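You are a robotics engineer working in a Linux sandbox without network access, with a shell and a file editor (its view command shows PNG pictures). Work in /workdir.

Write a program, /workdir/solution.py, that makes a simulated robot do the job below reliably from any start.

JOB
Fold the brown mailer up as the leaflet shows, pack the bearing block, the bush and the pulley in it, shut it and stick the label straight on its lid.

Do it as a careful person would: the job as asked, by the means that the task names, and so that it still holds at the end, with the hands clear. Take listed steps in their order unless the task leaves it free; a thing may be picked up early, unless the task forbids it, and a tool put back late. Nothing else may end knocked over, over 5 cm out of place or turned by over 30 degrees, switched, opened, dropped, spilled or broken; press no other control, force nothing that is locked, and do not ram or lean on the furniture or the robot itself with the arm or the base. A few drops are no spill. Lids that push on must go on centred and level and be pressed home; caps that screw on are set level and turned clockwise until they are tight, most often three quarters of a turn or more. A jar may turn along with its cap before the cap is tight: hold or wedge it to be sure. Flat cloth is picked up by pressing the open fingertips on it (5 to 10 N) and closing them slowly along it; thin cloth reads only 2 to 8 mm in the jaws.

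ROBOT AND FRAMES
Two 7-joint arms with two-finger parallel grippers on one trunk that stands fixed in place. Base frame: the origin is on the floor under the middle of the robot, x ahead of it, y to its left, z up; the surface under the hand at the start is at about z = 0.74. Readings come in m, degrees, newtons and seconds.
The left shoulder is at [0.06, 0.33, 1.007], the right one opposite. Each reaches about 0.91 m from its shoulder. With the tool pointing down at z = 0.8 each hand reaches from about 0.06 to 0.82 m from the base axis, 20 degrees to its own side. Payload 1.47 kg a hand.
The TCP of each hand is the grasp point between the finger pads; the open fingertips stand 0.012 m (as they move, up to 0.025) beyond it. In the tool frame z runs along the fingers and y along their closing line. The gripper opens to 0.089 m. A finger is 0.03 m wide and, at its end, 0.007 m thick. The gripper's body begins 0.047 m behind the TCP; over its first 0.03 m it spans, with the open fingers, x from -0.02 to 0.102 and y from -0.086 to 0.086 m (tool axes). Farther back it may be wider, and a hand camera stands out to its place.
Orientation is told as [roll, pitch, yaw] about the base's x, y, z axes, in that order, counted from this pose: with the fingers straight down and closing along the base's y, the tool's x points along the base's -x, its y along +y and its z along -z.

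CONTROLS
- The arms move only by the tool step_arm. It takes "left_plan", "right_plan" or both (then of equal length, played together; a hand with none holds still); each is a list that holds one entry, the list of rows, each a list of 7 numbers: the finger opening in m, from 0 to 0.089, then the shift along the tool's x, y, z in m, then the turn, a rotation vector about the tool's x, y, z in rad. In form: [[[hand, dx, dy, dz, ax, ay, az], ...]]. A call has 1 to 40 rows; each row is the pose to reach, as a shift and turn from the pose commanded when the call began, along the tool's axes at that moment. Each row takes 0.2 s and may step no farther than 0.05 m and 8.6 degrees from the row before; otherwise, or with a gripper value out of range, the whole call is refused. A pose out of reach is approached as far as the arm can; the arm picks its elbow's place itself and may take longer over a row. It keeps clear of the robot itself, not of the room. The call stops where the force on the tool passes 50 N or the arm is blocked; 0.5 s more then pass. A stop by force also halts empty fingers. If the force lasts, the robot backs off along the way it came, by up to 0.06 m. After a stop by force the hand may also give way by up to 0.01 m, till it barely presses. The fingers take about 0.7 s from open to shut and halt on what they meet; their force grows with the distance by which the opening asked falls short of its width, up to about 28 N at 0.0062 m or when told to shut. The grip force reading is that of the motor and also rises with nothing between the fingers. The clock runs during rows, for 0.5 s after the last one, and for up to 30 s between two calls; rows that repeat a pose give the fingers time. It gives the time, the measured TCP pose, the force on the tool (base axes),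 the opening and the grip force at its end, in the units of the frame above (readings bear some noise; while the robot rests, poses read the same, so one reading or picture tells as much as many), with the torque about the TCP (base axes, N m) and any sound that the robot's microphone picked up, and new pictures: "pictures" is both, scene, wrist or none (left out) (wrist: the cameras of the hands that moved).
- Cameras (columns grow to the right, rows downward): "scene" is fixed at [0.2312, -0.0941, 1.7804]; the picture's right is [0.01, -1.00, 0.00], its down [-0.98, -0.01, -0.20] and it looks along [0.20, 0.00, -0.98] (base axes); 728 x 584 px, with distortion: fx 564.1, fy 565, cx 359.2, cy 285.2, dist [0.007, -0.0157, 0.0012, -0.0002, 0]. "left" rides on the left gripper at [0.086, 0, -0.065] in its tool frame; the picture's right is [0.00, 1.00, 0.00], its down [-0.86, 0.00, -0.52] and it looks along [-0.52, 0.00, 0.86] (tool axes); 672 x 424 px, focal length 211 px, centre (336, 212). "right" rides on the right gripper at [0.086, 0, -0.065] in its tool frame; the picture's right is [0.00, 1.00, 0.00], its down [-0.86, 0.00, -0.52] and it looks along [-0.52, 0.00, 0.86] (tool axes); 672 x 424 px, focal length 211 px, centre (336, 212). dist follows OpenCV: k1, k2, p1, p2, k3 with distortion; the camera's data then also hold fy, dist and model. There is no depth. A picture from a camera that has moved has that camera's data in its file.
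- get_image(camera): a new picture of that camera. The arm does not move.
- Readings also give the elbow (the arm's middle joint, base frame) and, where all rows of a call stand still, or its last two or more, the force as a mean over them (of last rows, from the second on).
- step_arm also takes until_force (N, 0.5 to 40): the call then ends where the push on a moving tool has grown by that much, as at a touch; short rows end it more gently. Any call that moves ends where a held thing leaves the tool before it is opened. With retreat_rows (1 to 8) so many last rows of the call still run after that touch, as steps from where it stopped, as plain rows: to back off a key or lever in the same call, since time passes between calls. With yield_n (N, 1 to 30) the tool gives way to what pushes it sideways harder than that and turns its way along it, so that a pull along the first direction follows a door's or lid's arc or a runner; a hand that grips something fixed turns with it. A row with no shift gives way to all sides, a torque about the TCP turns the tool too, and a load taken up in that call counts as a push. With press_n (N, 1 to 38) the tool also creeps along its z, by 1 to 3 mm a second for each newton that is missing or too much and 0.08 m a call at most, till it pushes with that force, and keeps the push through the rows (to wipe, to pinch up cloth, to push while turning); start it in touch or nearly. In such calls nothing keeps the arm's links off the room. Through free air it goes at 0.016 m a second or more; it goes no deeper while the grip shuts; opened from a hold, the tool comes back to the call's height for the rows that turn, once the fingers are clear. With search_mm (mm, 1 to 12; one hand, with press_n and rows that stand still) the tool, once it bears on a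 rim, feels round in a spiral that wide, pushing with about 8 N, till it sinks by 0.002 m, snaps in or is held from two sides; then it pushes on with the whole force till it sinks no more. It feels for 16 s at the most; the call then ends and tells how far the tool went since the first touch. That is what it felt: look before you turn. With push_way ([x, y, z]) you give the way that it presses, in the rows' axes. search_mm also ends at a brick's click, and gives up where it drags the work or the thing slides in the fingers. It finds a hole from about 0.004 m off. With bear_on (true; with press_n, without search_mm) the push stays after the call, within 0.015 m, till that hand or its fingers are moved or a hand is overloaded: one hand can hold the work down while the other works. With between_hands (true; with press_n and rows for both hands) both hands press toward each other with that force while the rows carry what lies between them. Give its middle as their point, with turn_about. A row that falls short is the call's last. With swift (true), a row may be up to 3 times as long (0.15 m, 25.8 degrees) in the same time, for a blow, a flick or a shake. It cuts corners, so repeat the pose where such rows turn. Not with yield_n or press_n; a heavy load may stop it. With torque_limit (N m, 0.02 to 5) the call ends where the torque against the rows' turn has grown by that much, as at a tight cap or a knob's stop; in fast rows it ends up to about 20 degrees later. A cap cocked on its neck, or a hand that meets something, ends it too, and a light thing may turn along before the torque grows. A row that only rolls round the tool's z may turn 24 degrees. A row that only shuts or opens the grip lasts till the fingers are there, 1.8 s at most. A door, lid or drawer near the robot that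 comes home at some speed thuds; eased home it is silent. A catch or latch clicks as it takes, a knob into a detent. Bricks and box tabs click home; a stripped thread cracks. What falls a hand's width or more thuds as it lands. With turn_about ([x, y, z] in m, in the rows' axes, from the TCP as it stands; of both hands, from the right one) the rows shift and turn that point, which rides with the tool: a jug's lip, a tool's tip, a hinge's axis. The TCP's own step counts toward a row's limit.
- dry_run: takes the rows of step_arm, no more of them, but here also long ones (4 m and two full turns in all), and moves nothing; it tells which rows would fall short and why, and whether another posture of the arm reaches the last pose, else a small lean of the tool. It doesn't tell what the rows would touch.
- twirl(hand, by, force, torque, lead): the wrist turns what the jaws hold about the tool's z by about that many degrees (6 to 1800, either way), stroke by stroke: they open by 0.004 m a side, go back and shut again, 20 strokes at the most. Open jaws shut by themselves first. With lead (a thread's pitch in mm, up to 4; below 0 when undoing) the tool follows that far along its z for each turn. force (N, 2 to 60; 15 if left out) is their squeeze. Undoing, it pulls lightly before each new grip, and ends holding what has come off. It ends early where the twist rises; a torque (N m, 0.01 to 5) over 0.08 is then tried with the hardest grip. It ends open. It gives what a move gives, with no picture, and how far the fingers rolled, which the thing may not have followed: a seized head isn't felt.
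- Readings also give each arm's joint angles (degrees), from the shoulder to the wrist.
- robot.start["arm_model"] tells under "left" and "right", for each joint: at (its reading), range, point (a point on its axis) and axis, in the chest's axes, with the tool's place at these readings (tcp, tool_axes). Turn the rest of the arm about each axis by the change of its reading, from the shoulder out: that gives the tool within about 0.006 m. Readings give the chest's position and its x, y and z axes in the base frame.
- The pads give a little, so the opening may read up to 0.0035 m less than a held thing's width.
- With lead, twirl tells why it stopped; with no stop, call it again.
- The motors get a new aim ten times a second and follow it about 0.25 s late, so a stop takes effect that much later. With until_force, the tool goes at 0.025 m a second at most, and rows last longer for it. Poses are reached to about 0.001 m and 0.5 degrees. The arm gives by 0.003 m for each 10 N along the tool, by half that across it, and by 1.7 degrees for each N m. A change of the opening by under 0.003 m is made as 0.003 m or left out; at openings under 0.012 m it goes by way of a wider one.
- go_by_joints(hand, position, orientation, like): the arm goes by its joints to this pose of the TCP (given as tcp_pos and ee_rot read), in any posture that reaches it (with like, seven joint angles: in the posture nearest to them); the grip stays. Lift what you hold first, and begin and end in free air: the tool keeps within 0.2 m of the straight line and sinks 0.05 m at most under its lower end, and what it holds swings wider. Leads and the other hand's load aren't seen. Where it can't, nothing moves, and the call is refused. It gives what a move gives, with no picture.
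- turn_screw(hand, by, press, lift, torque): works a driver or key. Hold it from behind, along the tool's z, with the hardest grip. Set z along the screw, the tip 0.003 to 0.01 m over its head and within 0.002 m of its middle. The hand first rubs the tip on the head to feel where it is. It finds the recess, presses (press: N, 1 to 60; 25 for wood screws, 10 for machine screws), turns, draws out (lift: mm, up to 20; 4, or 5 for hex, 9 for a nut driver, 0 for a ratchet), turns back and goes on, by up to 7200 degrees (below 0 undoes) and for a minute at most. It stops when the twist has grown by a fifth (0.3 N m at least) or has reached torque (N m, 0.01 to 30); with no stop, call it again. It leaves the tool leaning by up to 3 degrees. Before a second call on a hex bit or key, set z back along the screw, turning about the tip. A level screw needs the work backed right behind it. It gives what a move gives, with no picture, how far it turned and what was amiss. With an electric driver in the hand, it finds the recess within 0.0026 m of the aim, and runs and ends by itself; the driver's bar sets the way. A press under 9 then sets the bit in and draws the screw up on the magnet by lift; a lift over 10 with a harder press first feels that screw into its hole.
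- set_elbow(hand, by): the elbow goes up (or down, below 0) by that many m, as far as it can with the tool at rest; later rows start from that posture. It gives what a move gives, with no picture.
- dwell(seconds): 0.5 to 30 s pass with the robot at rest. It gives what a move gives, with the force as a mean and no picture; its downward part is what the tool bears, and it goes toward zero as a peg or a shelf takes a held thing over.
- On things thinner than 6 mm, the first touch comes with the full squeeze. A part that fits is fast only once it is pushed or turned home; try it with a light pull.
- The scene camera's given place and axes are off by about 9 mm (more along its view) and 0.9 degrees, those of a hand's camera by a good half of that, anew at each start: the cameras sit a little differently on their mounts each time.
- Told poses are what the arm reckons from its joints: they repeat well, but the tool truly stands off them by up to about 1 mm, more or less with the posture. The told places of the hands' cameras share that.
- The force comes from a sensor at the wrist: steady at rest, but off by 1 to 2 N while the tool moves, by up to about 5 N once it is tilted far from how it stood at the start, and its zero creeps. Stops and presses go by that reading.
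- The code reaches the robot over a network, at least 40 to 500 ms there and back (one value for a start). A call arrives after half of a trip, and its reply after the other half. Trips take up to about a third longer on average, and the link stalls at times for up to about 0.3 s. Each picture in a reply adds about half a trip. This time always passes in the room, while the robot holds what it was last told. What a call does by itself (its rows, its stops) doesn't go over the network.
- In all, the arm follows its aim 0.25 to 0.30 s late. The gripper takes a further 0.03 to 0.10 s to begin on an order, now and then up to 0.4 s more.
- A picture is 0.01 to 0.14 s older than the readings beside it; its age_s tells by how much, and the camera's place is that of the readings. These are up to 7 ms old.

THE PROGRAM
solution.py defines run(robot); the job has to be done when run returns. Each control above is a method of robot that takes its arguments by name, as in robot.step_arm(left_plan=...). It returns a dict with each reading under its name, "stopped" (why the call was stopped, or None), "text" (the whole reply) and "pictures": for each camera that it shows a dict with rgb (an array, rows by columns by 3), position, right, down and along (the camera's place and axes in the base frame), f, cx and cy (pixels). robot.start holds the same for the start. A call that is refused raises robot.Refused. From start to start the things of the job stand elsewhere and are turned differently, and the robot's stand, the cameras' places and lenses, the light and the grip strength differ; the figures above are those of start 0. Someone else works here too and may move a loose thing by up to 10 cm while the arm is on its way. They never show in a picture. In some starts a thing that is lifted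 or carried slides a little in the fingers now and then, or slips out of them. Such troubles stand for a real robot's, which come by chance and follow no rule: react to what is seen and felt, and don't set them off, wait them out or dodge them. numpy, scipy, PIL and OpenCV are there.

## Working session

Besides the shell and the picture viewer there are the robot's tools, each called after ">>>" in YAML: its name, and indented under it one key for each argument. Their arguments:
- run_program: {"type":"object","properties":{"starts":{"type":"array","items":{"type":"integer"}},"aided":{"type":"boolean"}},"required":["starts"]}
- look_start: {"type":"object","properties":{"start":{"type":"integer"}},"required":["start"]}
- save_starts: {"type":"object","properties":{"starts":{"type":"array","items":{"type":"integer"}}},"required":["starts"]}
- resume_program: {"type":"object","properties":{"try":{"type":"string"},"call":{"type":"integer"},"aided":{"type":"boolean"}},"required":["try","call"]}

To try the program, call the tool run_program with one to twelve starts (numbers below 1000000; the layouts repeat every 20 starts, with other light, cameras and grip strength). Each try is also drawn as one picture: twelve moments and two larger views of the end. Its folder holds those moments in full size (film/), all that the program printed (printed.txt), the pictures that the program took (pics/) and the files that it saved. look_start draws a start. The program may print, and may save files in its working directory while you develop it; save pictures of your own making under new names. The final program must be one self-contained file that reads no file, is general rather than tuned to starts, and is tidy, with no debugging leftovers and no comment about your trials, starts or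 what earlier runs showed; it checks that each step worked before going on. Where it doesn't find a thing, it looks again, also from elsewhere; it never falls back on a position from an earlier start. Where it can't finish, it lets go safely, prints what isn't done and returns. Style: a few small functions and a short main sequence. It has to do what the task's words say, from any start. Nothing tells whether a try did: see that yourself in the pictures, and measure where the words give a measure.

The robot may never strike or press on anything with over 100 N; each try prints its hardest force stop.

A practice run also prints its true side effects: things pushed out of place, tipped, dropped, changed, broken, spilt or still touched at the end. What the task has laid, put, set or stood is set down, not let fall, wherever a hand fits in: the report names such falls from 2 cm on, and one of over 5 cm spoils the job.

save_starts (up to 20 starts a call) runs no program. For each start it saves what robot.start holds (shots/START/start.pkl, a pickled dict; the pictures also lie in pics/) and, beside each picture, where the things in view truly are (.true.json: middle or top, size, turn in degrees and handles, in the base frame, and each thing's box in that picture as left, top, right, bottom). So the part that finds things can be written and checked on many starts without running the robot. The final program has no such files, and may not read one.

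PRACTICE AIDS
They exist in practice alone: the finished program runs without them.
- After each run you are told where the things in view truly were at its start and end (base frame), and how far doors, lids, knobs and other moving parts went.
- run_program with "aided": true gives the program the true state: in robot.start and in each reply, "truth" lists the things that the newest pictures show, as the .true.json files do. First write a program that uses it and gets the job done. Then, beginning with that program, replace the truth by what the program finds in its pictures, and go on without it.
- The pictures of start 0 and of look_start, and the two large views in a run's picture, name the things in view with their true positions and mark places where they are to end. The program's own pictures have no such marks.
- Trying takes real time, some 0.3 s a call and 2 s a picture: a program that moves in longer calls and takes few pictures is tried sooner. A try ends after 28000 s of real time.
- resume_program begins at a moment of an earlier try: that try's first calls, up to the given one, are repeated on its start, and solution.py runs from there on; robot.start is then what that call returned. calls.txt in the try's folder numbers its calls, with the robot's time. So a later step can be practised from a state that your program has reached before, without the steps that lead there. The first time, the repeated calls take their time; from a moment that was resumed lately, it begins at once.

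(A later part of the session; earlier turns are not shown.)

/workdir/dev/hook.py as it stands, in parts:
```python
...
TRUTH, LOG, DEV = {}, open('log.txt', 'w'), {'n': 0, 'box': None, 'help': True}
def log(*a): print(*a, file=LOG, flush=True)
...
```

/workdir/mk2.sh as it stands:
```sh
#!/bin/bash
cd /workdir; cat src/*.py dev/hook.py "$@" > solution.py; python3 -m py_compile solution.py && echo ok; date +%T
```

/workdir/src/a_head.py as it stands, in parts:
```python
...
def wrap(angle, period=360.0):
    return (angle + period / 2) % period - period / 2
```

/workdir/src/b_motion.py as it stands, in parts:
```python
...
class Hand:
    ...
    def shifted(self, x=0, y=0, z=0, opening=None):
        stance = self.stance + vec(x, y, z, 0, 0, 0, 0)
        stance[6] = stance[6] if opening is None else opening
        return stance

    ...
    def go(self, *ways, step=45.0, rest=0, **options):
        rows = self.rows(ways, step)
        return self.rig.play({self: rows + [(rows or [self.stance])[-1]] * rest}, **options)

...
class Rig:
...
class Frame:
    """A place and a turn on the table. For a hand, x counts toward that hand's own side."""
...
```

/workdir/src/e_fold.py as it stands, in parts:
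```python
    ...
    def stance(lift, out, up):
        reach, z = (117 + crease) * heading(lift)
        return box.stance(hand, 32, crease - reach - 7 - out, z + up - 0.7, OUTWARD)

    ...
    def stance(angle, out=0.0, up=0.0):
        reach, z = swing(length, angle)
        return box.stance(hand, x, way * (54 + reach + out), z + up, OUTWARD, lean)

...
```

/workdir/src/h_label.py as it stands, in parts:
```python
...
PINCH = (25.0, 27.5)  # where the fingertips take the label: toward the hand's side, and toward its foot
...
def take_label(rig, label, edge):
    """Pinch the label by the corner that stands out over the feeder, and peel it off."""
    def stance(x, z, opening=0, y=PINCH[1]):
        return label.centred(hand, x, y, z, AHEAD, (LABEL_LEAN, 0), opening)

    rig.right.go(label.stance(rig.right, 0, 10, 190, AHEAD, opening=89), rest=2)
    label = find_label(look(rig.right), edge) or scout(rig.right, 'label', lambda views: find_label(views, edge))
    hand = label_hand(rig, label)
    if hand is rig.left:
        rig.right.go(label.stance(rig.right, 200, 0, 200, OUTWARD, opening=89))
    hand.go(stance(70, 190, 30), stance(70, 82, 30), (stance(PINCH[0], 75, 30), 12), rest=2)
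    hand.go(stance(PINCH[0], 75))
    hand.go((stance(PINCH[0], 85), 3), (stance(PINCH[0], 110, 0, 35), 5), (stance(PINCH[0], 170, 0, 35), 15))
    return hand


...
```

View /workdir/runs/077_start16/film.png

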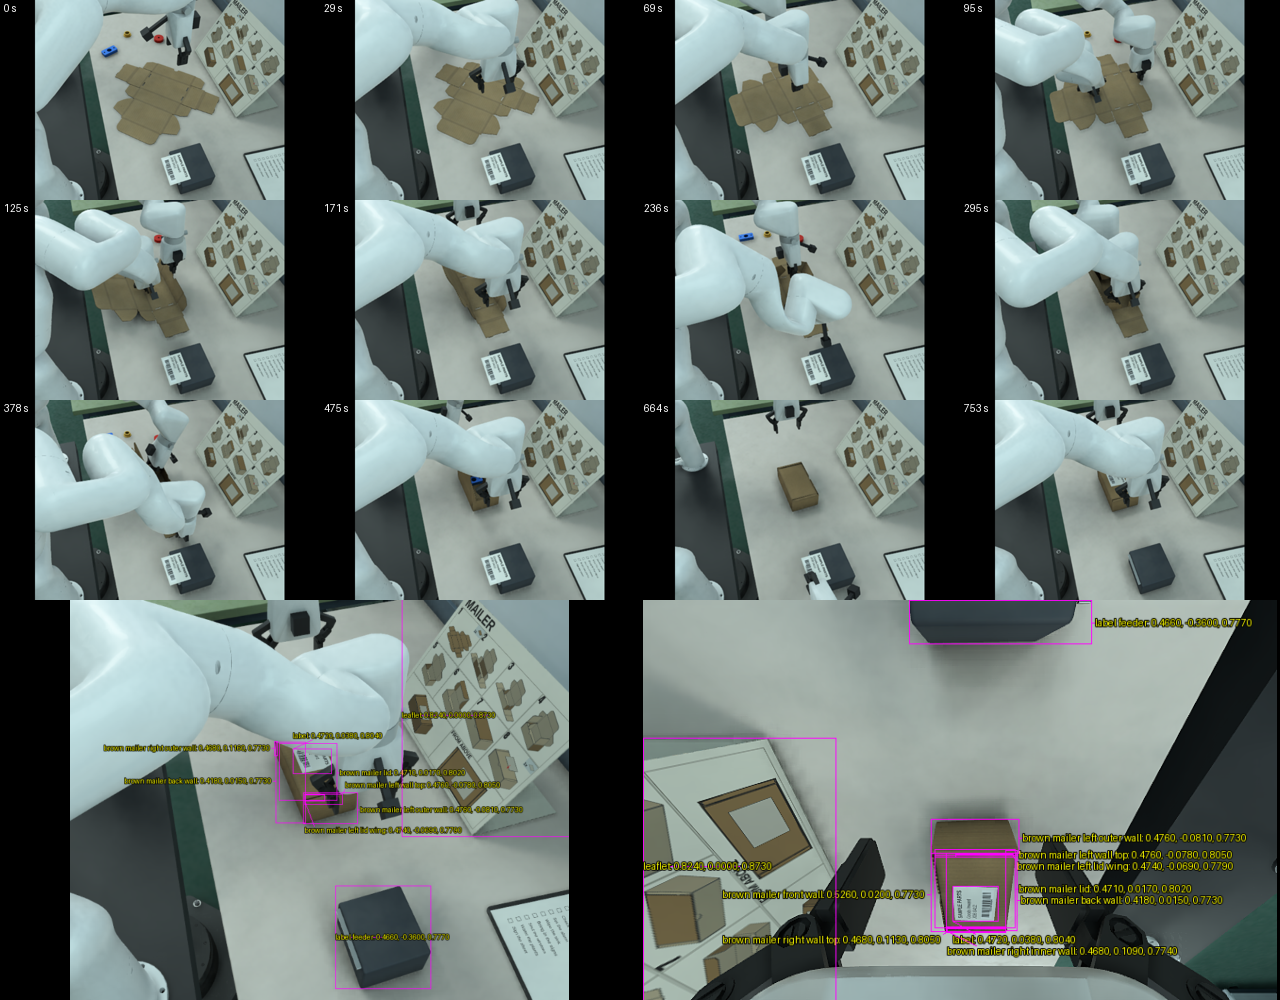

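```bash
cd /workdir; cat dev/m4.py; grep -n "^28[5-9] " runs/077_start16/calls.txt; head -3 runs/077_start16/calls.txt; cat > dev/x2.py <<'E'
def _run(robot):
    rig = Rig(robot); L, R = rig.hands
    DEV['box'] = Frame(416, -360, 90)
    R.stance[3] = wrap(R.stance[3] + 180) - 180; L.stance[3] = wrap(L.stance[3] - 180) + 180
    L.go(np.r_[340, -150, 900, 180, 0, 0, 89], np.r_[400, -200, 850, 270, 0, 40, 89])
    for op in (30, 20, 12, 6, 0):
        R.go(R.shifted(opening=op), rest=3)
        for c in ('left', 'right'):
            o = robot.get_image(camera=c)
        log(TRUTH['label'])
E
./mk2.sh dev/x2.py
```

```text
def show(rig, cam, tag):
    peek(rig, cam, ''); t = TRUTH['label']; print(tag, turned(1000 * vec(*t['centre'][:2]) - (475, 43), -105), t['centre'][2], t['yaw'], t['tilt'], t['foot_top_z'])
def run(robot):
    rig = Rig(robot); L, R = rig.left, rig.right
    box = Frame(475, 43, 105)
    def st(x, z, op=0, lean=55): return centred(R, box, x, 27.5, z, AHEAD, (lean, 0), op)
    def arc(a): return st(*(vec(-63.5, 65.5) + 70 * heading(a)))
    L.go(box.stance(L, 120, -110, 130, AHEAD, (10, 0), 0))
    R.go(st(-11, 160), arc(50), rest=2); R.tare(); show(rig, 'left', 'above')
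    for a in (40, 28, 16, 7):
        R.go(arc(a), step=4, rest=2); felt(R, box, 'arc'); show(rig, 'left', 'arc %d' % a)
    L.go(box.stance(L, 50, -5, 120, AHEAD, (10, 0), 0), box.stance(L, 50, -5, 76, AHEAD, (10, 0), 0), rest=2); L.tare()
    L.go(box.stance(L, 50, -5, 58, AHEAD, (10, 0), 0), step=3, until_force=5); felt(L, box, 'press'); show(rig, 'left', 'pressed')
    R.go(st(9, 77, 10), rest=2); felt(R, box, 'opened'); show(rig, 'left', 'opened')
    R.go(st(25, 80, 10), st(45, 85, 10), step=4, rest=2); felt(R, box, 'out'); show(rig, 'left', 'out')
    R.go(st(100, 130, 10)); L.ease(80); show(rig, 'left', 'free')
285:285 659.4 s step_arm
286:286 659.6 s get_image
287:287 663.8 s step_arm
288:288 665.1 s step_arm
289:289 668.7 s step_arm
1 7.3 s step_arm
2 7.5 s get_image
3 7.8 s get_image
ok
12:07:33
```

>>> resume_program:
  try: "077_start16"
  call: 287
  aided: true

```text
start 16: the program ran to its end; ended at 682 s after 16 calls; force stops 0; side effects: ship label is still touched; picture: runs/078_start16/film.png
truly, at the start (base frame, m): brown mailer middle [0.513, 0.027, 0.741], turned 136.0 degrees; bearing block middle [0.321, 0.324, 0.748], turned 22.0 degrees; brown mailer inside top [0.51, 0.024, 0.743], turned 136.0 degrees; bush middle [0.435, 0.433, 0.748], turned 132.0 degrees; pulley middle [0.582, 0.345, 0.748], turned -136.0 degrees; label middle [0.416, -0.36, 0.815], turned -90.0 degrees; brown mailer left back ear middle [0.54, -0.116, 0.741], turned to 0.0 degrees (shut 90.0, open 0.0); brown mailer back wall middle [0.454, -0.035, 0.741], turned to -0.0 degrees (shut 90.0, open 0.0); brown mailer left lid wing middle [0.475, -0.171, 0.741], turned to 0.0 degrees (shut 90.0, open 0.0); brown mailer lid middle [0.396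, -0.095, 0.741], turned to -0.0 degrees (shut 90.0, open 0.0); brown mailer left outer wall middle [0.607, -0.063, 0.741], turned to -0.0 degrees (shut 90.0, open 0.0); brown mailer left wall top middle [0.632, -0.087, 0.741], turned to 0.0 degrees (shut 90.0, open 0.0); brown mailer left inner wall middle [0.657, -0.111, 0.741], turned to 0.0 degrees (shut 90.0, open 0.0); brown mailer tuck flap middle [0.34, -0.153, 0.741], turned to -0.0 degrees (shut 90.0, open 0.0); brown mailer left front ear middle [0.657, 0.006, 0.741], turned to -0.0 degrees (shut 90.0, open 0.0); brown mailer right inner wall middle [0.369, 0.165, 0.741], turned to 0.0 degrees (shut 90.0, open 0.0)
truly, at the end (base frame, m): label middle [0.416, -0.358, 0.824], turned -90.0 degrees; label feeder middle [0.466, -0.36, 0.777], turned -90.0 degrees; brown mailer left wall top middle [0.476, -0.077, 0.805], turned to 88.3 degrees (shut 90.0, open 0.0); brown mailer left outer wall middle [0.476, -0.08, 0.773], turned to 89.6 degrees (shut 90.0, open 0.0); brown mailer back wall middle [0.419, 0.016, 0.773], turned to 91.2 degrees (shut 90.0, open 0.0); brown mailer lid middle [0.472, 0.018, 0.803], turned to 90.6 degrees (shut 90.0, open 0.0); brown mailer front wall middle [0.526, 0.02, 0.773], turned to 89.1 degrees (shut 90.0, open 0.0); brown mailer right wall top middle [0.468, 0.113, 0.805], turned to 84.9 degrees (shut 90.0, open 0.0); brown mailer right inner wall middle [0.468, 0.109, 0.774], turned to 94.4 degrees (shut 90.0, open 0.0)
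truly, parts that move: brown mailer left back ear turns from 90 (shut) to 0 (open) degrees: 0 at the start, 0 to 161.3 on the way, 89.5 at the end; brown mailer back wall turns from 90 (shut) to 0 (open) degrees: -0 at the start, -0 to 91.2 on the way, 91.2 at the end; brown mailer left lid wing turns from 90 (shut) to 0 (open) degrees: 0 at the start, -9.2 to 172 on the way, 91.6 at the end; brown mailer lid turns from 90 (shut) to 0 (open) degrees: -0 at the start, -0.6 to 90.6 on the way, 90.6 at the end; brown mailer left outer wall turns from 90 (shut) to 0 (open) degrees: -0 at the start, -0.1 to 90.4 on the way, 89.6 at the end; brown mailer left wall top turns from 90 (shut) to 0 (open) degrees: 0 at the start, -0.4 to 93.9 on the way, 88.3 at the end; brown mailer left inner wall turns from 90 (shut) to 0 (open) degrees: 0 at the start, 0 to 135.2 on the way, 91.1 at the end; brown mailer tuck flap turns from 90 (shut) to 0 (open) degrees: -0 at the start, -0 to 117.1 on the way, 89 at the end
steps  end@16
label [-373.5   71. ] yaw -2 [0.815, 0.832]
```

```bash
cd /workdir; cat runs/078*/log.txt | cut -c1-260; ls runs/078*/pics | grep png | tr '\n' ' '; cat mont.py
```

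```text
1 t=669 _run<run l tip [159.2  15.7] 109.6 err [-0.8 -0.3 -0.4] F [-0.3  0.1] -1.0 op 88.8 q3 10 q7 85 
2 t=671 _run<run r tip [26.4 28. ] 75.4 err [ 0.2 -0.1  0. ] F [-0.   0.1] 1.0 op 30.0 q3 -105 q7 -25 
{'name': 'label', 'centre': [0.416, -0.36, 0.815], 'size': [0.09, 0.066, 0.0], 'yaw': -90.0, 'tilt': 0, 'foot_top_z': [0.815, 0.816], 'stamp': 671.0, 'n': 4}
5 t=674 _run<run r tip [26.3 28. ] 75.2 err [ 0.  -0.1 -0.2] F [0.3 0.2] 0.9 op 20.1 q3 -105 q7 -25 
{'name': 'label', 'centre': [0.416, -0.36, 0.816], 'size': [0.09, 0.066, 0.0], 'yaw': -90.0, 'tilt': 0, 'foot_top_z': [0.815, 0.817], 'stamp': 673.5, 'n': 7}
8 t=676 _run<run r tip [25.8 27.2] 74.8 err [-0.4 -0.9 -0.6] F [0.7 0.1] 0.8 op 11.9 q3 -105 q7 -25 
{'name': 'label', 'centre': [0.416, -0.36, 0.818], 'size': [0.09, 0.066, 0.0], 'yaw': -90.0, 'tilt': 0, 'foot_top_z': [0.815, 0.821], 'stamp': 676.0, 'n': 10}
11 t=679 _run<run r tip [26.1 27.2] 75.1 err [-0.1 -0.9 -0.3] F [ 0.4 -0.1] 1.2 op 6.3 q3 -105 q7 -25 
{'name': 'label', 'centre': [0.416, -0.359, 0.819], 'size': [0.09, 0.066, 0.0], 'yaw': -90.0, 'tilt': 0, 'foot_top_z': [0.815, 0.824], 'stamp': 678.6, 'n': 13}
14 t=681 _run<run r tip [24.  27.4] 80.9 err [-2.2 -0.7  5.5] F [-2.   2.2] 15.9 op 0.7 q3 -105 q7 -25 
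{'name': 'label', 'centre': [0.416, -0.358, 0.824], 'size': [0.09, 0.066, 0.0], 'yaw': -90.0, 'tilt': 0, 'foot_top_z': [0.815, 0.832], 'stamp': 681.0, 'n': 16}
steps  end@16
label [-373.5   71. ] yaw -2 [0.815, 0.832]
338_left.png 339_right.png 342_left.png 343_right.png 345_left.png 346_right.png 348_left.png 349_right.png 351_left.png 352_right.png import sys,glob
from PIL import Image
# usage: mont.py cols scale files...
cols=int(sys.argv[1]); sc=float(sys.argv[2]); ims=[]
for f in sys.argv[3:]:
    box=None
    if ':' in f: f,b=f.split(':'); box=tuple(map(int,b.split(',')))
    for ff in sorted(glob.glob(f)):
        im=Image.open(ff).convert('RGB')
        if box: im=im.crop(box)
        ims.append(im.resize((int(im.width*sc),int(im.height*sc)),Image.LANCZOS))
w=max(i.width for i in ims); h=max(i.height for i in ims)
W=Image.new('RGB',(w*cols,h*((len(ims)+cols-1)//cols)))
for i,im in enumerate(ims): W.paste(im,((i%cols)*w,(i//cols)*h))
W.save('/workdir/pics/a.png'); print(W.size,len(ims))
```

```bash
cd /workdir; d=runs/078_start16/pics; python3 mont.py 2 1.6 $d/338_left.png:180,60,500,260 $d/351_left.png:180,60,500,260 $d/339_right.png:180,130,500,330 $d/352_right.png:180,130,500,330
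```

```text
(1024, 640) 4
```

View /workdir/pics/a.png

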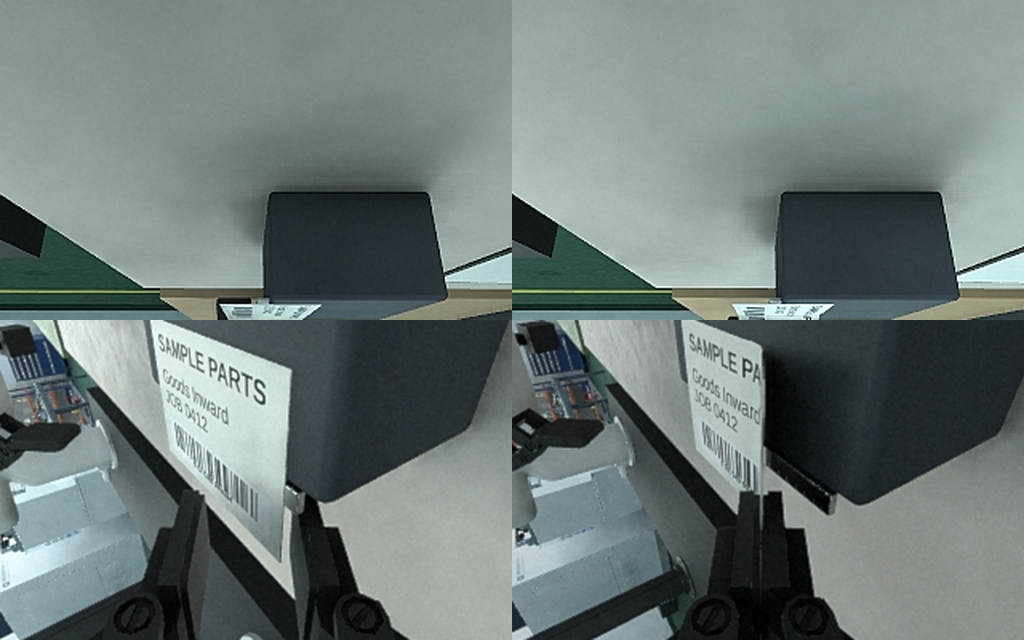

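```bash
cd /workdir; python3 - <<'E'
p='src/h_label.py'; s=open(p).read()
s=s.replace('''    hand.go(stance(PINCH[0], 75))
    hand.go((stance(PINCH[0], 85), 3), ''','''    hand.go(stance(PINCH[0], 75, 12), stance(PINCH[0], 82, 6), step=3, rest=1)
    hand.go(stance(PINCH[0], 82))
    hand.go((stance(PINCH[0], 90), 3), ''')
open(p,'w').write(s)
E
./mk2.sh; nproc
```

```text
ok
12:14:34
2
```

>>> run_program:
  starts: [0,1,2,3,4,5]
  aided: true

```text
start 0: the program ran to its end; ended at 533 s after 236 calls; force stops 2, the hardest at 56 N; side effects: ship box left front ear is still touched; picture: runs/079_start0/film.png
truly, at the start (base frame, m): brown mailer middle [0.572, -0.072, 0.741], turned 42.0 degrees; bearing block middle [0.329, 0.185, 0.748], turned -83.0 degrees; brown mailer inside top [0.57, -0.069, 0.743], turned 42.0 degrees; bush middle [0.418, 0.24, 0.748], turned 10.0 degrees; pulley middle [0.518, 0.296, 0.748], turned -79.0 degrees; label middle [0.547, -0.437, 0.815], turned -103.0 degrees; brown mailer left front ear middle [0.539, -0.214, 0.741], turned to -0.0 degrees (shut 90.0, open 0.0); brown mailer left outer wall middle [0.475, -0.159, 0.741], turned to -0.0 degrees (shut 90.0, open 0.0); brown mailer left wall top middle [0.449, -0.182, 0.741], turned to 0.0 degrees (shut 90.0, open 0.0); brown mailer front wall middle [0.629, -0.136, 0.741], turned to 0.0 degrees (shut 90.0, open 0.0); brown mailer left inner wall middle [0.424, -0.205, 0.741], turned to 0.0 degrees (shut 90.0, open 0.0); label feeder middle [0.596, -0.449, 0.777], turned -103.0 degrees; brown mailer left back ear middle [0.428, -0.088, 0.741], turned to 0.0 degrees (shut 90.0, open 0.0); brown mailer back wall middle [0.515, -0.008,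 0.741], turned to -0.0 degrees (shut 90.0, open 0.0); brown mailer right front ear middle [0.717, -0.056, 0.741], turned to -0.0 degrees (shut 90.0, open 0.0); brown mailer tuck flap middle [0.406, 0.114, 0.741], turned to -0.0 degrees (shut 90.0, open 0.0)
truly, at the end (base frame, m): brown mailer middle [0.525, -0.025, 0.741], turned 71.0 degrees; bearing block middle [0.332, 0.34, 0.748], turned 0.0 degrees; brown mailer inside top [0.522, -0.024, 0.743], turned 71.0 degrees; label middle [0.547, -0.437, 0.815], turned -103.0 degrees; brown mailer left front ear middle [0.521, -0.13, 0.771], turned to 75.0 degrees (shut 90.0, open 0.0); brown mailer left back ear middle [0.445, -0.112, 0.777], turned to 57.0 degrees (shut 90.0, open 0.0); brown mailer right front ear middle [0.589, 0.065, 0.771], turned to 62.6 degrees (shut 90.0, open 0.0); brown mailer left outer wall middle [0.484, -0.148, 0.741], turned to 0.0 degrees (shut 90.0, open 0.0); brown mailer right inner wall middle [0.575, 0.123, 0.775], turned to 73.2 degrees (shut 90.0, open 0.0); brown mailer right back ear middle [0.514, 0.091, 0.777], turned to 60.5 degrees (shut 90.0, open 0.0); brown mailer left wall top middle [0.473, -0.181, 0.742], turned to 0.8 degrees (shut 90.0, open 0.0); brown mailer right outer wall middle [0.567, 0.098, 0.742], turned to 0.5 degrees (shut 90.0, open 0.0); brown mailer left lid wing middle [0.394, -0.097, 0.847], turned to -1.5 degrees (shut 90.0, open 0.0); brown mailer right wall top middle [0.578, 0.131, 0.744], turned to 35.7 degrees (shut 90.0, open 0.0); brown mailer front wall middle [0.575, -0.042, 0.773], turned to 92.6 degrees (shut 90.0, open 0.0); brown mailer left inner wall middle [0.462, -0.214, 0.743], turned to 0.9 degrees (shut 90.0, open 0.0)
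truly, parts that move: brown mailer left front ear turns from 90 (shut) to 0 (open) degrees: -0 at the start, -2.5 to 145.5 on the way, 75 at the end; brown mailer left outer wall turns from 90 (shut) to 0 (open) degrees: -0 at the start, -0.2 to 15 on the way, 0 at the end; brown mailer left wall top turns from 90 (shut) to 0 (open) degrees: 0 at the start, -0.5 to 2.4 on the way, 0.8 at the end; brown mailer front wall turns from 90 (shut) to 0 (open) degrees: 0 at the start, 0 to 135.9 on the way, 92.6 at the end; brown mailer left inner wall turns from 90 (shut) to 0 (open) degrees: 0 at the start, -0.5 to 1.1 on the way, 0.9 at the end; brown mailer left back ear turns from 90 (shut) to 0 (open) degrees: 0 at the start, -3.1 to 143.5 on the way, 57 at the end; brown mailer back wall turns from 90 (shut) to 0 (open) degrees: -0 at the start, -0 to 69.9 on the way, 63.9 at the end; brown mailer right front ear turns from 90 (shut) to 0 (open) degrees: -0 at the start, -2.5 to 145.2 on the way, 62.6 at the end
survey err [0.5 0.3] 0.3 [0.94, 0.87, 0.86, 0.9, 0.91, 0.9] [-5.1 -4.4 -1.9  0.   0.2 -0.2] [ 2.7 -2.9 -4.  -0.4 -0.3  0.1]
lock a side wall: the tabs did not click
175 t=370 LOOK inspect<close_side [0.6, 0.83] BAD at [499. -10.  79.] tilt 0 err [ 1.2  0.2 -0.1] fw=71/-99 bw=67/-99 feR=72/75 feL=73/-99 beR=55/57 beL=75/74 owL=51/51 rL=43/36 iwL=47/75
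lock a side wall: the arm was stopped: stopped in row 8 (left hand): the force on the tool passed its limit at 53 N (the readings are from after the stop); the commanded pose is now the measured one
196 t=423 LOOK inspect<close_side [0.63, 0.82] BAD at [505.   -8.   77.9] tilt 0 err [ 0.5  0.2 -0.3] fw=71/-99 bw=66/-99 feR=68/71 feL=72/75 beR=53/-99 beL=73/74 owL=51/51 rL=51/33 iwL=53/78
lock a side wall: the arm was stopped: stopped in row 5 (left hand): the force on the tool passed its limit at 56 N (the readings are from after the stop); the commanded pose is now the measured one
lock a side wall: the side wall is not between the fingers
    try: return _play(self, plans, **kw)
                ~~~~~^^^^^^^^^^^^^^^^^^^
  File "solution.py", line 218, in play
    raise Trouble('a pose is out of reach')
<run_path>.Trouble: a pose is out of reach

steps intplac@6 frowall@57 bacwall@89 earin@100 earin@115 sidwall@130 end@236
label [-383.4 -152.4] yaw 6 [0.815, 0.816]

start 1: the program ran to its end; ended at 892 s after 380 calls; force stops 0; side effects: none; picture: runs/079_start1/film.png
truly, at the start (base frame, m): brown mailer middle [0.484, -0.053, 0.741], turned 29.0 degrees; bearing block middle [0.358, 0.299, 0.748], turned 106.0 degrees; brown mailer inside top [0.482, -0.05, 0.743], turned 29.0 degrees; bush middle [0.582, 0.371, 0.748], turned 116.0 degrees; pulley middle [0.556, 0.282, 0.748], turned 98.0 degrees; label middle [0.542, -0.422, 0.815], turned -76.0 degrees; brown mailer front wall middle [0.525, -0.127, 0.741], turned to 0.0 degrees (shut 90.0, open 0.0); brown mailer left outer wall middle [0.37, -0.116, 0.741], turned to -0.0 degrees (shut 90.0, open 0.0); brown mailer left front ear middle [0.421, -0.184, 0.741], turned to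 -0.0 degrees (shut 90.0, open 0.0); brown mailer right lid wing middle [0.497, 0.149, 0.741], turned to 0.0 degrees (shut 90.0, open 0.0); brown mailer left wall top middle [0.34, -0.133, 0.741], turned to -0.0 degrees (shut 90.0, open 0.0); brown mailer back wall middle [0.442, 0.022, 0.741], turned to -0.0 degrees (shut 90.0, open 0.0); brown mailer left back ear middle [0.339, -0.037, 0.741], turned to 0.0 degrees (shut 90.0, open 0.0); brown mailer tuck flap middle [0.362, 0.165, 0.741], turned to -0.0 degrees (shut 90.0, open 0.0); brown mailer left inner wall middle [0.31, -0.15, 0.741], turned to 0.0 degrees (shut 90.0, open 0.0); brown mailer lid middle [0.401, 0.095, 0.741], turned to -0.0 degrees (shut 90.0, open 0.0)
truly, at the end (base frame, m): label middle [0.465, 0.008, 0.804], turned -98.0 degrees; brown mailer right wall top middle [0.471, 0.084, 0.805], turned to 86.0 degrees (shut 90.0, open 0.0); brown mailer left wall top middle [0.452, -0.106, 0.805], turned to 89.3 degrees (shut 90.0, open 0.0); brown mailer right outer wall middle [0.472, 0.087, 0.773], turned to 89.6 degrees (shut 90.0, open 0.0); brown mailer left outer wall middle [0.452, -0.109, 0.773], turned to 89.6 degrees (shut 90.0, open 0.0); brown mailer right lid wing middle [0.469, 0.074, 0.779], turned to 92.6 degrees (shut 90.0, open 0.0); brown mailer right inner wall middle [0.471, 0.08, 0.774], turned to 93.3 degrees (shut 90.0, open 0.0); brown mailer left lid wing middle [0.452, -0.097, 0.779], turned to 92.3 degrees (shut 90.0, open 0.0); brown mailer left inner wall middle [0.453, -0.102, 0.774], turned to 90.0 degrees (shut 90.0, open 0.0); brown mailer lid middle [0.461, -0.011, 0.802], turned to 91.4 degrees (shut 90.0, open 0.0); brown mailer front wall middle [0.516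, -0.017, 0.773], turned to 89.3 degrees (shut 90.0, open 0.0); brown mailer tuck flap middle [0.513, -0.016, 0.772], turned to 88.2 degrees (shut 90.0, open 0.0); brown mailer back wall middle [0.409, -0.006, 0.773], turned to 91.1 degrees (shut 90.0, open 0.0); label feeder middle [0.59, -0.41, 0.777], turned -76.0 degrees; leaflet middle [0.878, 0.047, 0.873], turned -86.0 degrees
truly, parts that move: brown mailer front wall turns from 90 (shut) to 0 (open) degrees: 0 at the start, -0.1 to 136.1 on the way, 89.3 at the end; brown mailer left outer wall turns from 90 (shut) to 0 (open) degrees: -0 at the start, -0.1 to 90.4 on the way, 89.6 at the end; brown mailer left front ear turns from 90 (shut) to 0 (open) degrees: -0 at the start, -2.7 to 166.4 on the way, 89.5 at the end; brown mailer right lid wing turns from 90 (shut) to 0 (open) degrees: 0 at the start, -0.2 to 172 on the way, 92.6 at the end; brown mailer left wall top turns from 90 (shut) to 0 (open) degrees: -0 at the start, -0.5 to 90.7 on the way, 89.3 at the end; brown mailer back wall turns from 90 (shut) to 0 (open) degrees: -0 at the start, -0 to 91.2 on the way, 91.1 at the end; brown mailer left back ear turns from 90 (shut) to 0 (open) degrees: 0 at the start, -3 to 159.9 on the way, 89.5 at the end; brown mailer tuck flap turns from 90 (shut) to 0 (open) degrees: -0 at the start, -0 to 117.1 on the way, 88.2 at the end
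survey err [-1.  -0.2] -0.5 [0.92, 0.91, 0.78, 0.84, 0.88, 0.81] [-3.4 -2.2  3.8 -0.6 -0.3  0.2] [-5.1 -1.2 -7.  -0.1 -0.5  0.6]
stand the front wall: the fingertips found no hold
steps intplac@8 frowall@64 bacwall@112 earin@124 earin@139 sidwall@154 sidwall@192 beabloc@224 thebush@243 thepull@262 thetuck@281 thewing@291 thewing@301 thelid@312 end@380
label [19.2 -1.1] yaw -2 [0.802, 0.806]

start 2: the program ran to its end; ended at 169 s after 80 calls; force stops 0; side effects: none; picture: runs/079_start2/film.png
truly, at the start (base frame, m): brown mailer middle [0.572, 0.009, 0.741], turned 157.0 degrees; bearing block middle [0.687, 0.416, 0.748], turned 42.0 degrees; brown mailer inside top [0.571, 0.005, 0.743], turned 157.0 degrees; bush middle [0.48, 0.245, 0.748], turned -42.0 degrees; pulley middle [0.708, 0.242, 0.748], turned -138.0 degrees; label middle [0.603, -0.288, 0.815], turned -111.0 degrees; brown mailer right lid wing middle [0.405, -0.106, 0.741], turned to 0.0 degrees (shut 90.0, open 0.0); brown mailer right back ear middle [0.43, -0.023, 0.741], turned to 0.0 degrees (shut 90.0, open 0.0); brown mailer right front ear middle [0.495, 0.132, 0.741], turned to -0.0 degrees (shut 90.0, open 0.0); brown mailer right inner wall middle [0.388, 0.085, 0.741], turned to 0.0 degrees (shut 90.0, open 0.0); brown mailer lid middle [0.507, -0.148, 0.741], turned to -0.0 degrees (shut 90.0, open 0.0); brown mailer right wall top middle [0.42, 0.072, 0.741], turned to 0.0 degrees (shut 90.0, open 0.0); brown mailer tuck flap middle [0.477, -0.222, 0.741], turned to -0.0 degrees (shut 90.0, open 0.0); brown mailer back wall middle [0.539, -0.07, 0.741], turned to -0.0 degrees (shut 90.0, open 0.0); brown mailer right outer wall middle [0.452,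 0.059, 0.741], turned to -0.0 degrees (shut 90.0, open 0.0); brown mailer left lid wing middle [0.609, -0.19, 0.741], turned to 0.0 degrees (shut 90.0, open 0.0)
truly, at the end (base frame, m): brown mailer middle [0.454, 0.102, 0.742], turned 99.0 degrees; bearing block middle [0.687, 0.416, 0.748], turned 42.0 degrees; brown mailer inside top [0.45, 0.102, 0.743], turned 99.0 degrees; bush middle [0.479, 0.45, 0.748], turned -41.0 degrees; pulley middle [0.592, 0.46, 0.748], turned -136.0 degrees; label middle [0.603, -0.288, 0.815], turned -111.0 degrees; brown mailer left inner wall middle [0.485, -0.094, 0.742], turned to 0.3 degrees (shut 90.0, open 0.0); brown mailer left wall top middle [0.479, -0.061, 0.742], turned to -0.1 degrees (shut 90.0, open 0.0); brown mailer right inner wall middle [0.423, 0.299, 0.742], turned to 0.0 degrees (shut 90.0, open 0.0); brown mailer right wall top middle [0.429, 0.265, 0.742], turned to 0.0 degrees (shut 90.0, open 0.0); brown mailer right front ear middle [0.519, 0.233, 0.742], turned to 0.3 degrees (shut 90.0, open 0.0); brown mailer left outer wall middle [0.474, -0.026, 0.742], turned to 0.0 degrees (shut 90.0, open 0.0); brown mailer right outer wall middle [0.434, 0.231, 0.742], turned to 0.0 degrees (shut 90.0, open 0.0); brown mailer left front ear middle [0.555, -0.002, 0.742], turned to 0.1 degrees (shut 90.0, open 0.0); brown mailer left back ear middle [0.389, -0.028, 0.742], turned to 0.1 degrees (shut 90.0, open 0.0); brown mailer right back ear middle [0.353, 0.207, 0.742], turned to 0.0 degrees (shut 90.0, open 0.0)
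truly, parts that move: brown mailer right lid wing turns from 90 (shut) to 0 (open) degrees: 0 at the start, 0 to 0 on the way, 0 at the end; brown mailer right back ear turns from 90 (shut) to 0 (open) degrees: 0 at the start, 0 to 0 on the way, 0 at the end; brown mailer right front ear turns from 90 (shut) to 0 (open) degrees: -0 at the start, -0 to 0.3 on the way, 0.3 at the end; brown mailer right inner wall turns from 90 (shut) to 0 (open) degrees: 0 at the start, 0 to 0 on the way, 0 at the end; brown mailer lid turns from 90 (shut) to 0 (open) degrees: -0 at the start, -0.5 to 0.1 on the way, -0.2 at the end; brown mailer right wall top turns from 90 (shut) to 0 (open) degrees: 0 at the start, 0 to 0 on the way, 0 at the end; brown mailer tuck flap turns from 90 (shut) to 0 (open) degrees: -0 at the start, -0 to -0 on the way, -0 at the end; brown mailer back wall turns from 90 (shut) to 0 (open) degrees: -0 at the start, -0 to 0.1 on the way, 0.1 at the end
survey err [0.2 0.2] -0.2 [0.87, 0.94, 0.83, 0.79, 0.86, 0.86] [  4.2   2.7 -12.    0.6  -0.2  -0.3] [-0.4 -0.8  4.8  0.3 -0.2  0.4]
45 t=84 LOOK inspect<prepare [0.11, 0.04] BAD at [431.  35. 146.] tilt 0 err [ -18.4   96.5 -111.4] 
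  File "solution.py", line 1325, in insist
    return _insist(rig, box, what, *rest)
  File "solution.py", line 595, in insist
    raise Trouble(f'could not {what}')
<run_path>.Trouble: could not slide the blank into place

steps intplac@6 end@80
label [-407.9  -88.9] yaw -30 [0.815, 0.816]

start 3: the program ran to its end; ended at 168 s after 83 calls; force stops 0; side effects: none; picture: runs/079_start3/film.png
truly, at the start (base frame, m): brown mailer middle [0.386, -0.068, 0.741], turned -94.0 degrees; bearing block middle [0.295, 0.192, 0.748], turned 160.0 degrees; brown mailer inside top [0.39, -0.068, 0.743], turned -94.0 degrees; bush middle [0.443, 0.233, 0.748], turned -167.0 degrees; pulley middle [0.587, 0.106, 0.748], turned 22.0 degrees; label middle [0.448, -0.363, 0.815], turned -109.0 degrees; brown mailer left inner wall middle [0.399, 0.131, 0.741], turned to 0.0 degrees (shut 90.0, open 0.0); brown mailer left wall top middle [0.397, 0.097, 0.741], turned to 0.0 degrees (shut 90.0, open 0.0); brown mailer left outer wall middle [0.394, 0.062, 0.741], turned to -0.0 degrees (shut 90.0, open 0.0); brown mailer right back ear middle [0.462, -0.192, 0.741], turned to 0.0 degrees (shut 90.0, open 0.0); brown mailer right outer wall middle [0.377, -0.198, 0.741], turned to -0.0 degrees (shut 90.0, open 0.0); brown mailer right wall top middle [0.375, -0.232, 0.741], turned to 0.0 degrees (shut 90.0, open 0.0); brown mailer left back ear middle [0.478, 0.045, 0.741], turned to 0.0 degrees (shut 90.0, open 0.0); brown mailer right inner wall middle [0.373, -0.266, 0.741], turned to 0.0 degrees (shut 90.0, open 0.0); brown mailer left front ear middle [0.31, 0.056, 0.741], turned to -0.0 degrees (shut 90.0, open 0.0); brown mailer right lid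 wing middle [0.548, -0.189, 0.741], turned to 0.0 degrees (shut 90.0, open 0.0)
truly, at the end (base frame, m): brown mailer middle [0.441, 0.027, 0.741], turned 106.0 degrees; bearing block middle [0.283, 0.35, 0.748], turned 180.0 degrees; brown mailer inside top [0.437, 0.026, 0.743], turned 106.0 degrees; bush middle [0.438, 0.37, 0.748], turned -166.0 degrees; pulley middle [0.591, 0.37, 0.748], turned 21.0 degrees; label middle [0.448, -0.363, 0.815], turned -109.0 degrees; brown mailer left inner wall middle [0.495, -0.164, 0.742], turned to 0.2 degrees (shut 90.0, open 0.0); brown mailer left wall top middle [0.486, -0.131, 0.742], turned to -0.0 degrees (shut 90.0, open 0.0); brown mailer right front ear middle [0.489, 0.165, 0.742], turned to 0.0 degrees (shut 90.0, open 0.0); brown mailer left outer wall middle [0.477, -0.098, 0.742], turned to 0.0 degrees (shut 90.0, open 0.0); brown mailer right wall top middle [0.396, 0.186, 0.742], turned to 0.0 degrees (shut 90.0, open 0.0); brown mailer right inner wall middle [0.386, 0.219, 0.742], turned to 0.0 degrees (shut 90.0, open 0.0); brown mailer right outer wall middle [0.405, 0.152, 0.741], turned to -0.0 degrees (shut 90.0, open 0.0); brown mailer left back ear middle [0.393, -0.11, 0.742], turned to 0.1 degrees (shut 90.0, open 0.0); brown mailer left front ear middle [0.554, -0.064, 0.742], turned to 0.1 degrees (shut 90.0, open 0.0); label feeder middle [0.496, -0.379, 0.777], turned -109.0 degrees
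truly, parts that move: brown mailer left inner wall turns from 90 (shut) to 0 (open) degrees: 0 at the start, 0 to 0.2 on the way, 0.2 at the end; brown mailer left wall top turns from 90 (shut) to 0 (open) degrees: 0 at the start, -0.1 to 0.3 on the way, -0 at the end; brown mailer left outer wall turns from 90 (shut) to 0 (open) degrees: -0 at the start, -0 to -0 on the way, 0 at the end; brown mailer right back ear turns from 90 (shut) to 0 (open) degrees: 0 at the start, 0 to 0 on the way, 0 at the end; brown mailer right outer wall turns from 90 (shut) to 0 (open) degrees: -0 at the start, -0 to -0 on the way, -0 at the end; brown mailer right wall top turns from 90 (shut) to 0 (open) degrees: 0 at the start, 0 to 0 on the way, 0 at the end; brown mailer left back ear turns from 90 (shut) to 0 (open) degrees: 0 at the start, 0 to 0.1 on the way, 0.1 at the end; brown mailer right inner wall turns from 90 (shut) to 0 (open) degrees: 0 at the start, 0 to 0 on the way, 0 at the end
survey err [-0.1  0.1] 0.2 [0.85, 0.88, 0.74, 0.73, 0.87, 0.87] [-0.4  7.4 -0.3 -0.1  0.2 -0.4] [-0.6 -2.2 -7.2 -0.2  0.3 -0.1]
  File "solution.py", line 1325, in insist
    return _insist(rig, box, what, *rest)
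  File "solution.py", line 595, in insist
    raise Trouble(f'could not {what}')
<run_path>.Trouble: could not slide the blank into place

steps intplac@6 end@83
label [-377.3   98.9] yaw -35 [0.815, 0.816]

start 4: the program ran to its end; ended at 173 s after 88 calls; force stops 0; side effects: ship box flap is still touched; picture: runs/079_start4/film.png
truly, at the start (base frame, m): brown mailer middle [0.404, 0.135, 0.741], turned -104.0 degrees; bearing block middle [0.618, 0.259, 0.748], turned -12.0 degrees; brown mailer inside top [0.407, 0.134, 0.743], turned -104.0 degrees; bush middle [0.514, 0.471, 0.748], turned -173.0 degrees; pulley middle [0.353, 0.366, 0.748], turned 162.0 degrees; label middle [0.559, -0.231, 0.815], turned -73.0 degrees; brown mailer right back ear middle [0.457, -0.001, 0.741], turned to 0.0 degrees (shut 90.0, open 0.0); brown mailer right lid wing middle [0.542, -0.013, 0.741], turned to 0.0 degrees (shut 90.0, open 0.0); brown mailer right outer wall middle [0.373, 0.008, 0.741], turned to -0.0 degrees (shut 90.0, open 0.0); brown mailer right wall top middle [0.364, -0.026, 0.741], turned to 0.0 degrees (shut 90.0, open 0.0); brown mailer right inner wall middle [0.356, -0.059, 0.741], turned to 0.0 degrees (shut 90.0, open 0.0); brown mailer back wall middle [0.487, 0.114, 0.741], turned to -0.0 degrees (shut 90.0, open 0.0); brown mailer lid middle [0.568, 0.094, 0.741], turned to -0.0 degrees (shut 90.0, open 0.0); brown mailer right front ear middle [0.294, 0.039, 0.741], turned to -0.0 degrees (shut 90.0, open 0.0); label feeder middle [0.607, -0.217, 0.777], turned -73.0 degrees; brown mailer tuck flap middle [0.646, 0.075, 0.741], turned to -0.0 degrees (shut 90.0, open 0.0)
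truly, at the end (base frame, m): brown mailer middle [0.436, 0.181, 0.742], turned 109.0 degrees; bearing block middle [0.622, 0.521, 0.748], turned 0.0 degrees; brown mailer inside top [0.432, 0.18, 0.743], turned 109.0 degrees; bush middle [0.488, 0.571, 0.748], turned -173.0 degrees; pulley middle [0.36, 0.519, 0.748], turned 164.0 degrees; brown mailer right front ear middle [0.476, 0.321, 0.742], turned to 0.0 degrees (shut 90.0, open 0.0); brown mailer left inner wall middle [0.502, -0.007, 0.742], turned to 0.2 degrees (shut 90.0, open 0.0); brown mailer left wall top middle [0.49, 0.026, 0.742], turned to -0.0 degrees (shut 90.0, open 0.0); brown mailer right outer wall middle [0.393, 0.304, 0.742], turned to -0.0 degrees (shut 90.0, open 0.0); brown mailer right wall top middle [0.381, 0.337, 0.742], turned to 0.0 degrees (shut 90.0, open 0.0); brown mailer left outer wall middle [0.479, 0.059, 0.742], turned to 0.0 degrees (shut 90.0, open 0.0); brown mailer right inner wall middle [0.37, 0.369, 0.742], turned to 0.0 degrees (shut 90.0, open 0.0); brown mailer left back ear middle [0.396, 0.041, 0.742], turned to 0.1 degrees (shut 90.0, open 0.0); brown mailer front wall middle [0.516, 0.209, 0.742], turned to 0.1 degrees (shut 90.0, open 0.0); brown mailer left front ear middle [0.554, 0.097, 0.742], turned to 0.1 degrees (shut 90.0, open 0.0); label feeder middle [0.607, -0.217, 0.777], turned -73.0 degrees
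truly, parts that move: brown mailer right back ear turns from 90 (shut) to 0 (open) degrees: 0 at the start, 0 to 0 on the way, 0 at the end; brown mailer right lid wing turns from 90 (shut) to 0 (open) degrees: 0 at the start, 0 to 0 on the way, 0 at the end; brown mailer right outer wall turns from 90 (shut) to 0 (open) degrees: -0 at the start, -0 to -0 on the way, -0 at the end; brown mailer right wall top turns from 90 (shut) to 0 (open) degrees: 0 at the start, 0 to 0 on the way, 0 at the end; brown mailer right inner wall turns from 90 (shut) to 0 (open) degrees: 0 at the start, 0 to 0 on the way, 0 at the end; brown mailer back wall turns from 90 (shut) to 0 (open) degrees: -0 at the start, -0 to -0 on the way, 0 at the end; brown mailer lid turns from 90 (shut) to 0 (open) degrees: -0 at the start, -0 to 0.1 on the way, 0 at the end; brown mailer right front ear turns from 90 (shut) to 0 (open) degrees: -0 at the start, -0 to -0 on the way, 0 at the end
survey err [-0.3 -1.4] 0.0 [0.8, 0.81, 0.77, 0.69, 0.86, 0.82] [-0.5  3.9 -5.7 -0.5  0.  -0.2] [-0.   1.   9.9 -0.6 -0.  -0.2]
  File "solution.py", line 1325, in insist
    return _insist(rig, box, what, *rest)
  File "solution.py", line 595, in insist
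    raise Trouble(f'could not {what}')
<run_path>.Trouble: could not slide the blank into place

steps intplac@10 end@88
label [-429.5   20.4] yaw -2 [0.815, 0.816]

start 5: the program ran to its end; ended at 162 s after 78 calls; force stops 0; side effects: none; picture: runs/079_start5/film.png
truly, at the start (base frame, m): brown mailer middle [0.485, -0.012, 0.741], turned -73.0 degrees; bearing block middle [0.387, 0.309, 0.748], turned -117.0 degrees; brown mailer inside top [0.489, -0.011, 0.743], turned -73.0 degrees; bush middle [0.554, 0.287, 0.748], turned 137.0 degrees; pulley middle [0.643, 0.234, 0.748], turned -88.0 degrees; label middle [0.573, -0.361, 0.815], turned -52.0 degrees; label feeder middle [0.612, -0.33, 0.777], turned -52.0 degrees; brown mailer right inner wall middle [0.543, -0.203, 0.741], turned to 0.0 degrees (shut 90.0, open 0.0); brown mailer right wall top middle [0.533, -0.17, 0.741], turned to 0.0 degrees (shut 90.0, open 0.0); brown mailer right back ear middle [0.6, -0.102, 0.741], turned to 0.0 degrees (shut 90.0, open 0.0); brown mailer right outer wall middle [0.523, -0.137, 0.741], turned to -0.0 degrees (shut 90.0, open 0.0); brown mailer right lid wing middle [0.679, -0.069, 0.741], turned to 0.0 degrees (shut 90.0, open 0.0); brown mailer right front ear middle [0.439, -0.15, 0.741], turned to -0.0 degrees (shut 90.0, open 0.0); brown mailer back wall middle [0.567, 0.012, 0.741], turned to -0.0 degrees (shut 90.0, open 0.0); brown mailer left inner wall middle [0.427, 0.178, 0.741], turned to 0.0 degrees (shut 90.0, open 0.0); brown mailer lid middle [0.647, 0.037, 0.741], turned to -0.0 degrees (shut 90.0, open 0.0)
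truly, at the end (base frame, m): brown mailer middle [0.433, 0.117, 0.742], turned 12.0 degrees; bearing block middle [0.394, 0.44, 0.748], turned 180.0 degrees; brown mailer inside top [0.432, 0.121, 0.743], turned 12.0 degrees; pulley middle [0.632, 0.489, 0.748], turned -88.0 degrees; label middle [0.573, -0.361, 0.815], turned -52.0 degrees; brown mailer right lid wing middle [0.504, 0.307, 0.742], turned to 0.1 degrees (shut 90.0, open 0.0); brown mailer lid middle [0.396, 0.283, 0.741], turned to 0.0 degrees (shut 90.0, open 0.0); brown mailer tuck flap middle [0.379, 0.361, 0.741], turned to -0.0 degrees (shut 90.0, open 0.0); brown mailer front wall middle [0.451, 0.034, 0.742], turned to 0.1 degrees (shut 90.0, open 0.0); brown mailer right back ear middle [0.531, 0.225, 0.742], turned to 0.1 degrees (shut 90.0, open 0.0); brown mailer back wall middle [0.415, 0.201, 0.741], turned to 0.0 degrees (shut 90.0, open 0.0); brown mailer left front ear middle [0.335, 0.01, 0.742], turned to 0.2 degrees (shut 90.0, open 0.0); brown mailer left lid wing middle [0.289, 0.259, 0.742], turned to 0.1 degrees (shut 90.0, open 0.0); brown mailer right front ear middle [0.567, 0.061, 0.742], turned to 0.1 degrees (shut 90.0, open 0.0); brown mailer right outer wall middle [0.56, 0.146, 0.742], turned to -0.0 degrees (shut 90.0, open 0.0); brown mailer left back ear middle [0.299, 0.174, 0.742], turned to 0.2 degrees (shut 90.0, open 0.0)
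truly, parts that move: brown mailer right inner wall turns from 90 (shut) to 0 (open) degrees: 0 at the start, 0 to 0 on the way, -0 at the end; brown mailer right wall top turns from 90 (shut) to 0 (open) degrees: 0 at the start, 0 to 0.6 on the way, 0.5 at the end; brown mailer right back ear turns from 90 (shut) to 0 (open) degrees: 0 at the start, 0 to 0.1 on the way, 0.1 at the end; brown mailer right outer wall turns from 90 (shut) to 0 (open) degrees: -0 at the start, -0 to -0 on the way, -0 at the end; brown mailer right lid wing turns from 90 (shut) to 0 (open) degrees: 0 at the start, 0 to 0.1 on the way, 0.1 at the end; brown mailer right front ear turns from 90 (shut) to 0 (open) degrees: -0 at the start, -0 to 0.1 on the way, 0.1 at the end; brown mailer back wall turns from 90 (shut) to 0 (open) degrees: -0 at the start, -0 to -0 on the way, 0 at the end; brown mailer left inner wall turns from 90 (shut) to 0 (open) degrees: 0 at the start, 0 to 0 on the way, 0 at the end
survey err [-1.3 -0.4] 0.1 [0.88, 0.84, 0.79, 0.77, 0.84, 0.87] [2.2 3.1 3.3 0.2 0.1 0.1] [-0.8  2.1 -8.   0.1  0.  -0.2]
69 t=149 LOOK inspect<prepare [0.12, 0.04] BAD at [433.  117.   12.7] tilt 0 err [27.8 49.4 89.8] 
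slide the blank into place: there is no room for the bearing block
slide the blank into place: there is no room for the bearing block
slide the blank into place: there is no room for the bearing block
  File "solution.py", line 1325, in insist
    return _insist(rig, box, what, *rest)
  File "solution.py", line 595, in insist
    raise Trouble(f'could not {what}')
<run_path>.Trouble: could not slide the blank into place

steps intplac@6 end@78
label [  31.9 -497.1] yaw -65 [0.815, 0.816]
```

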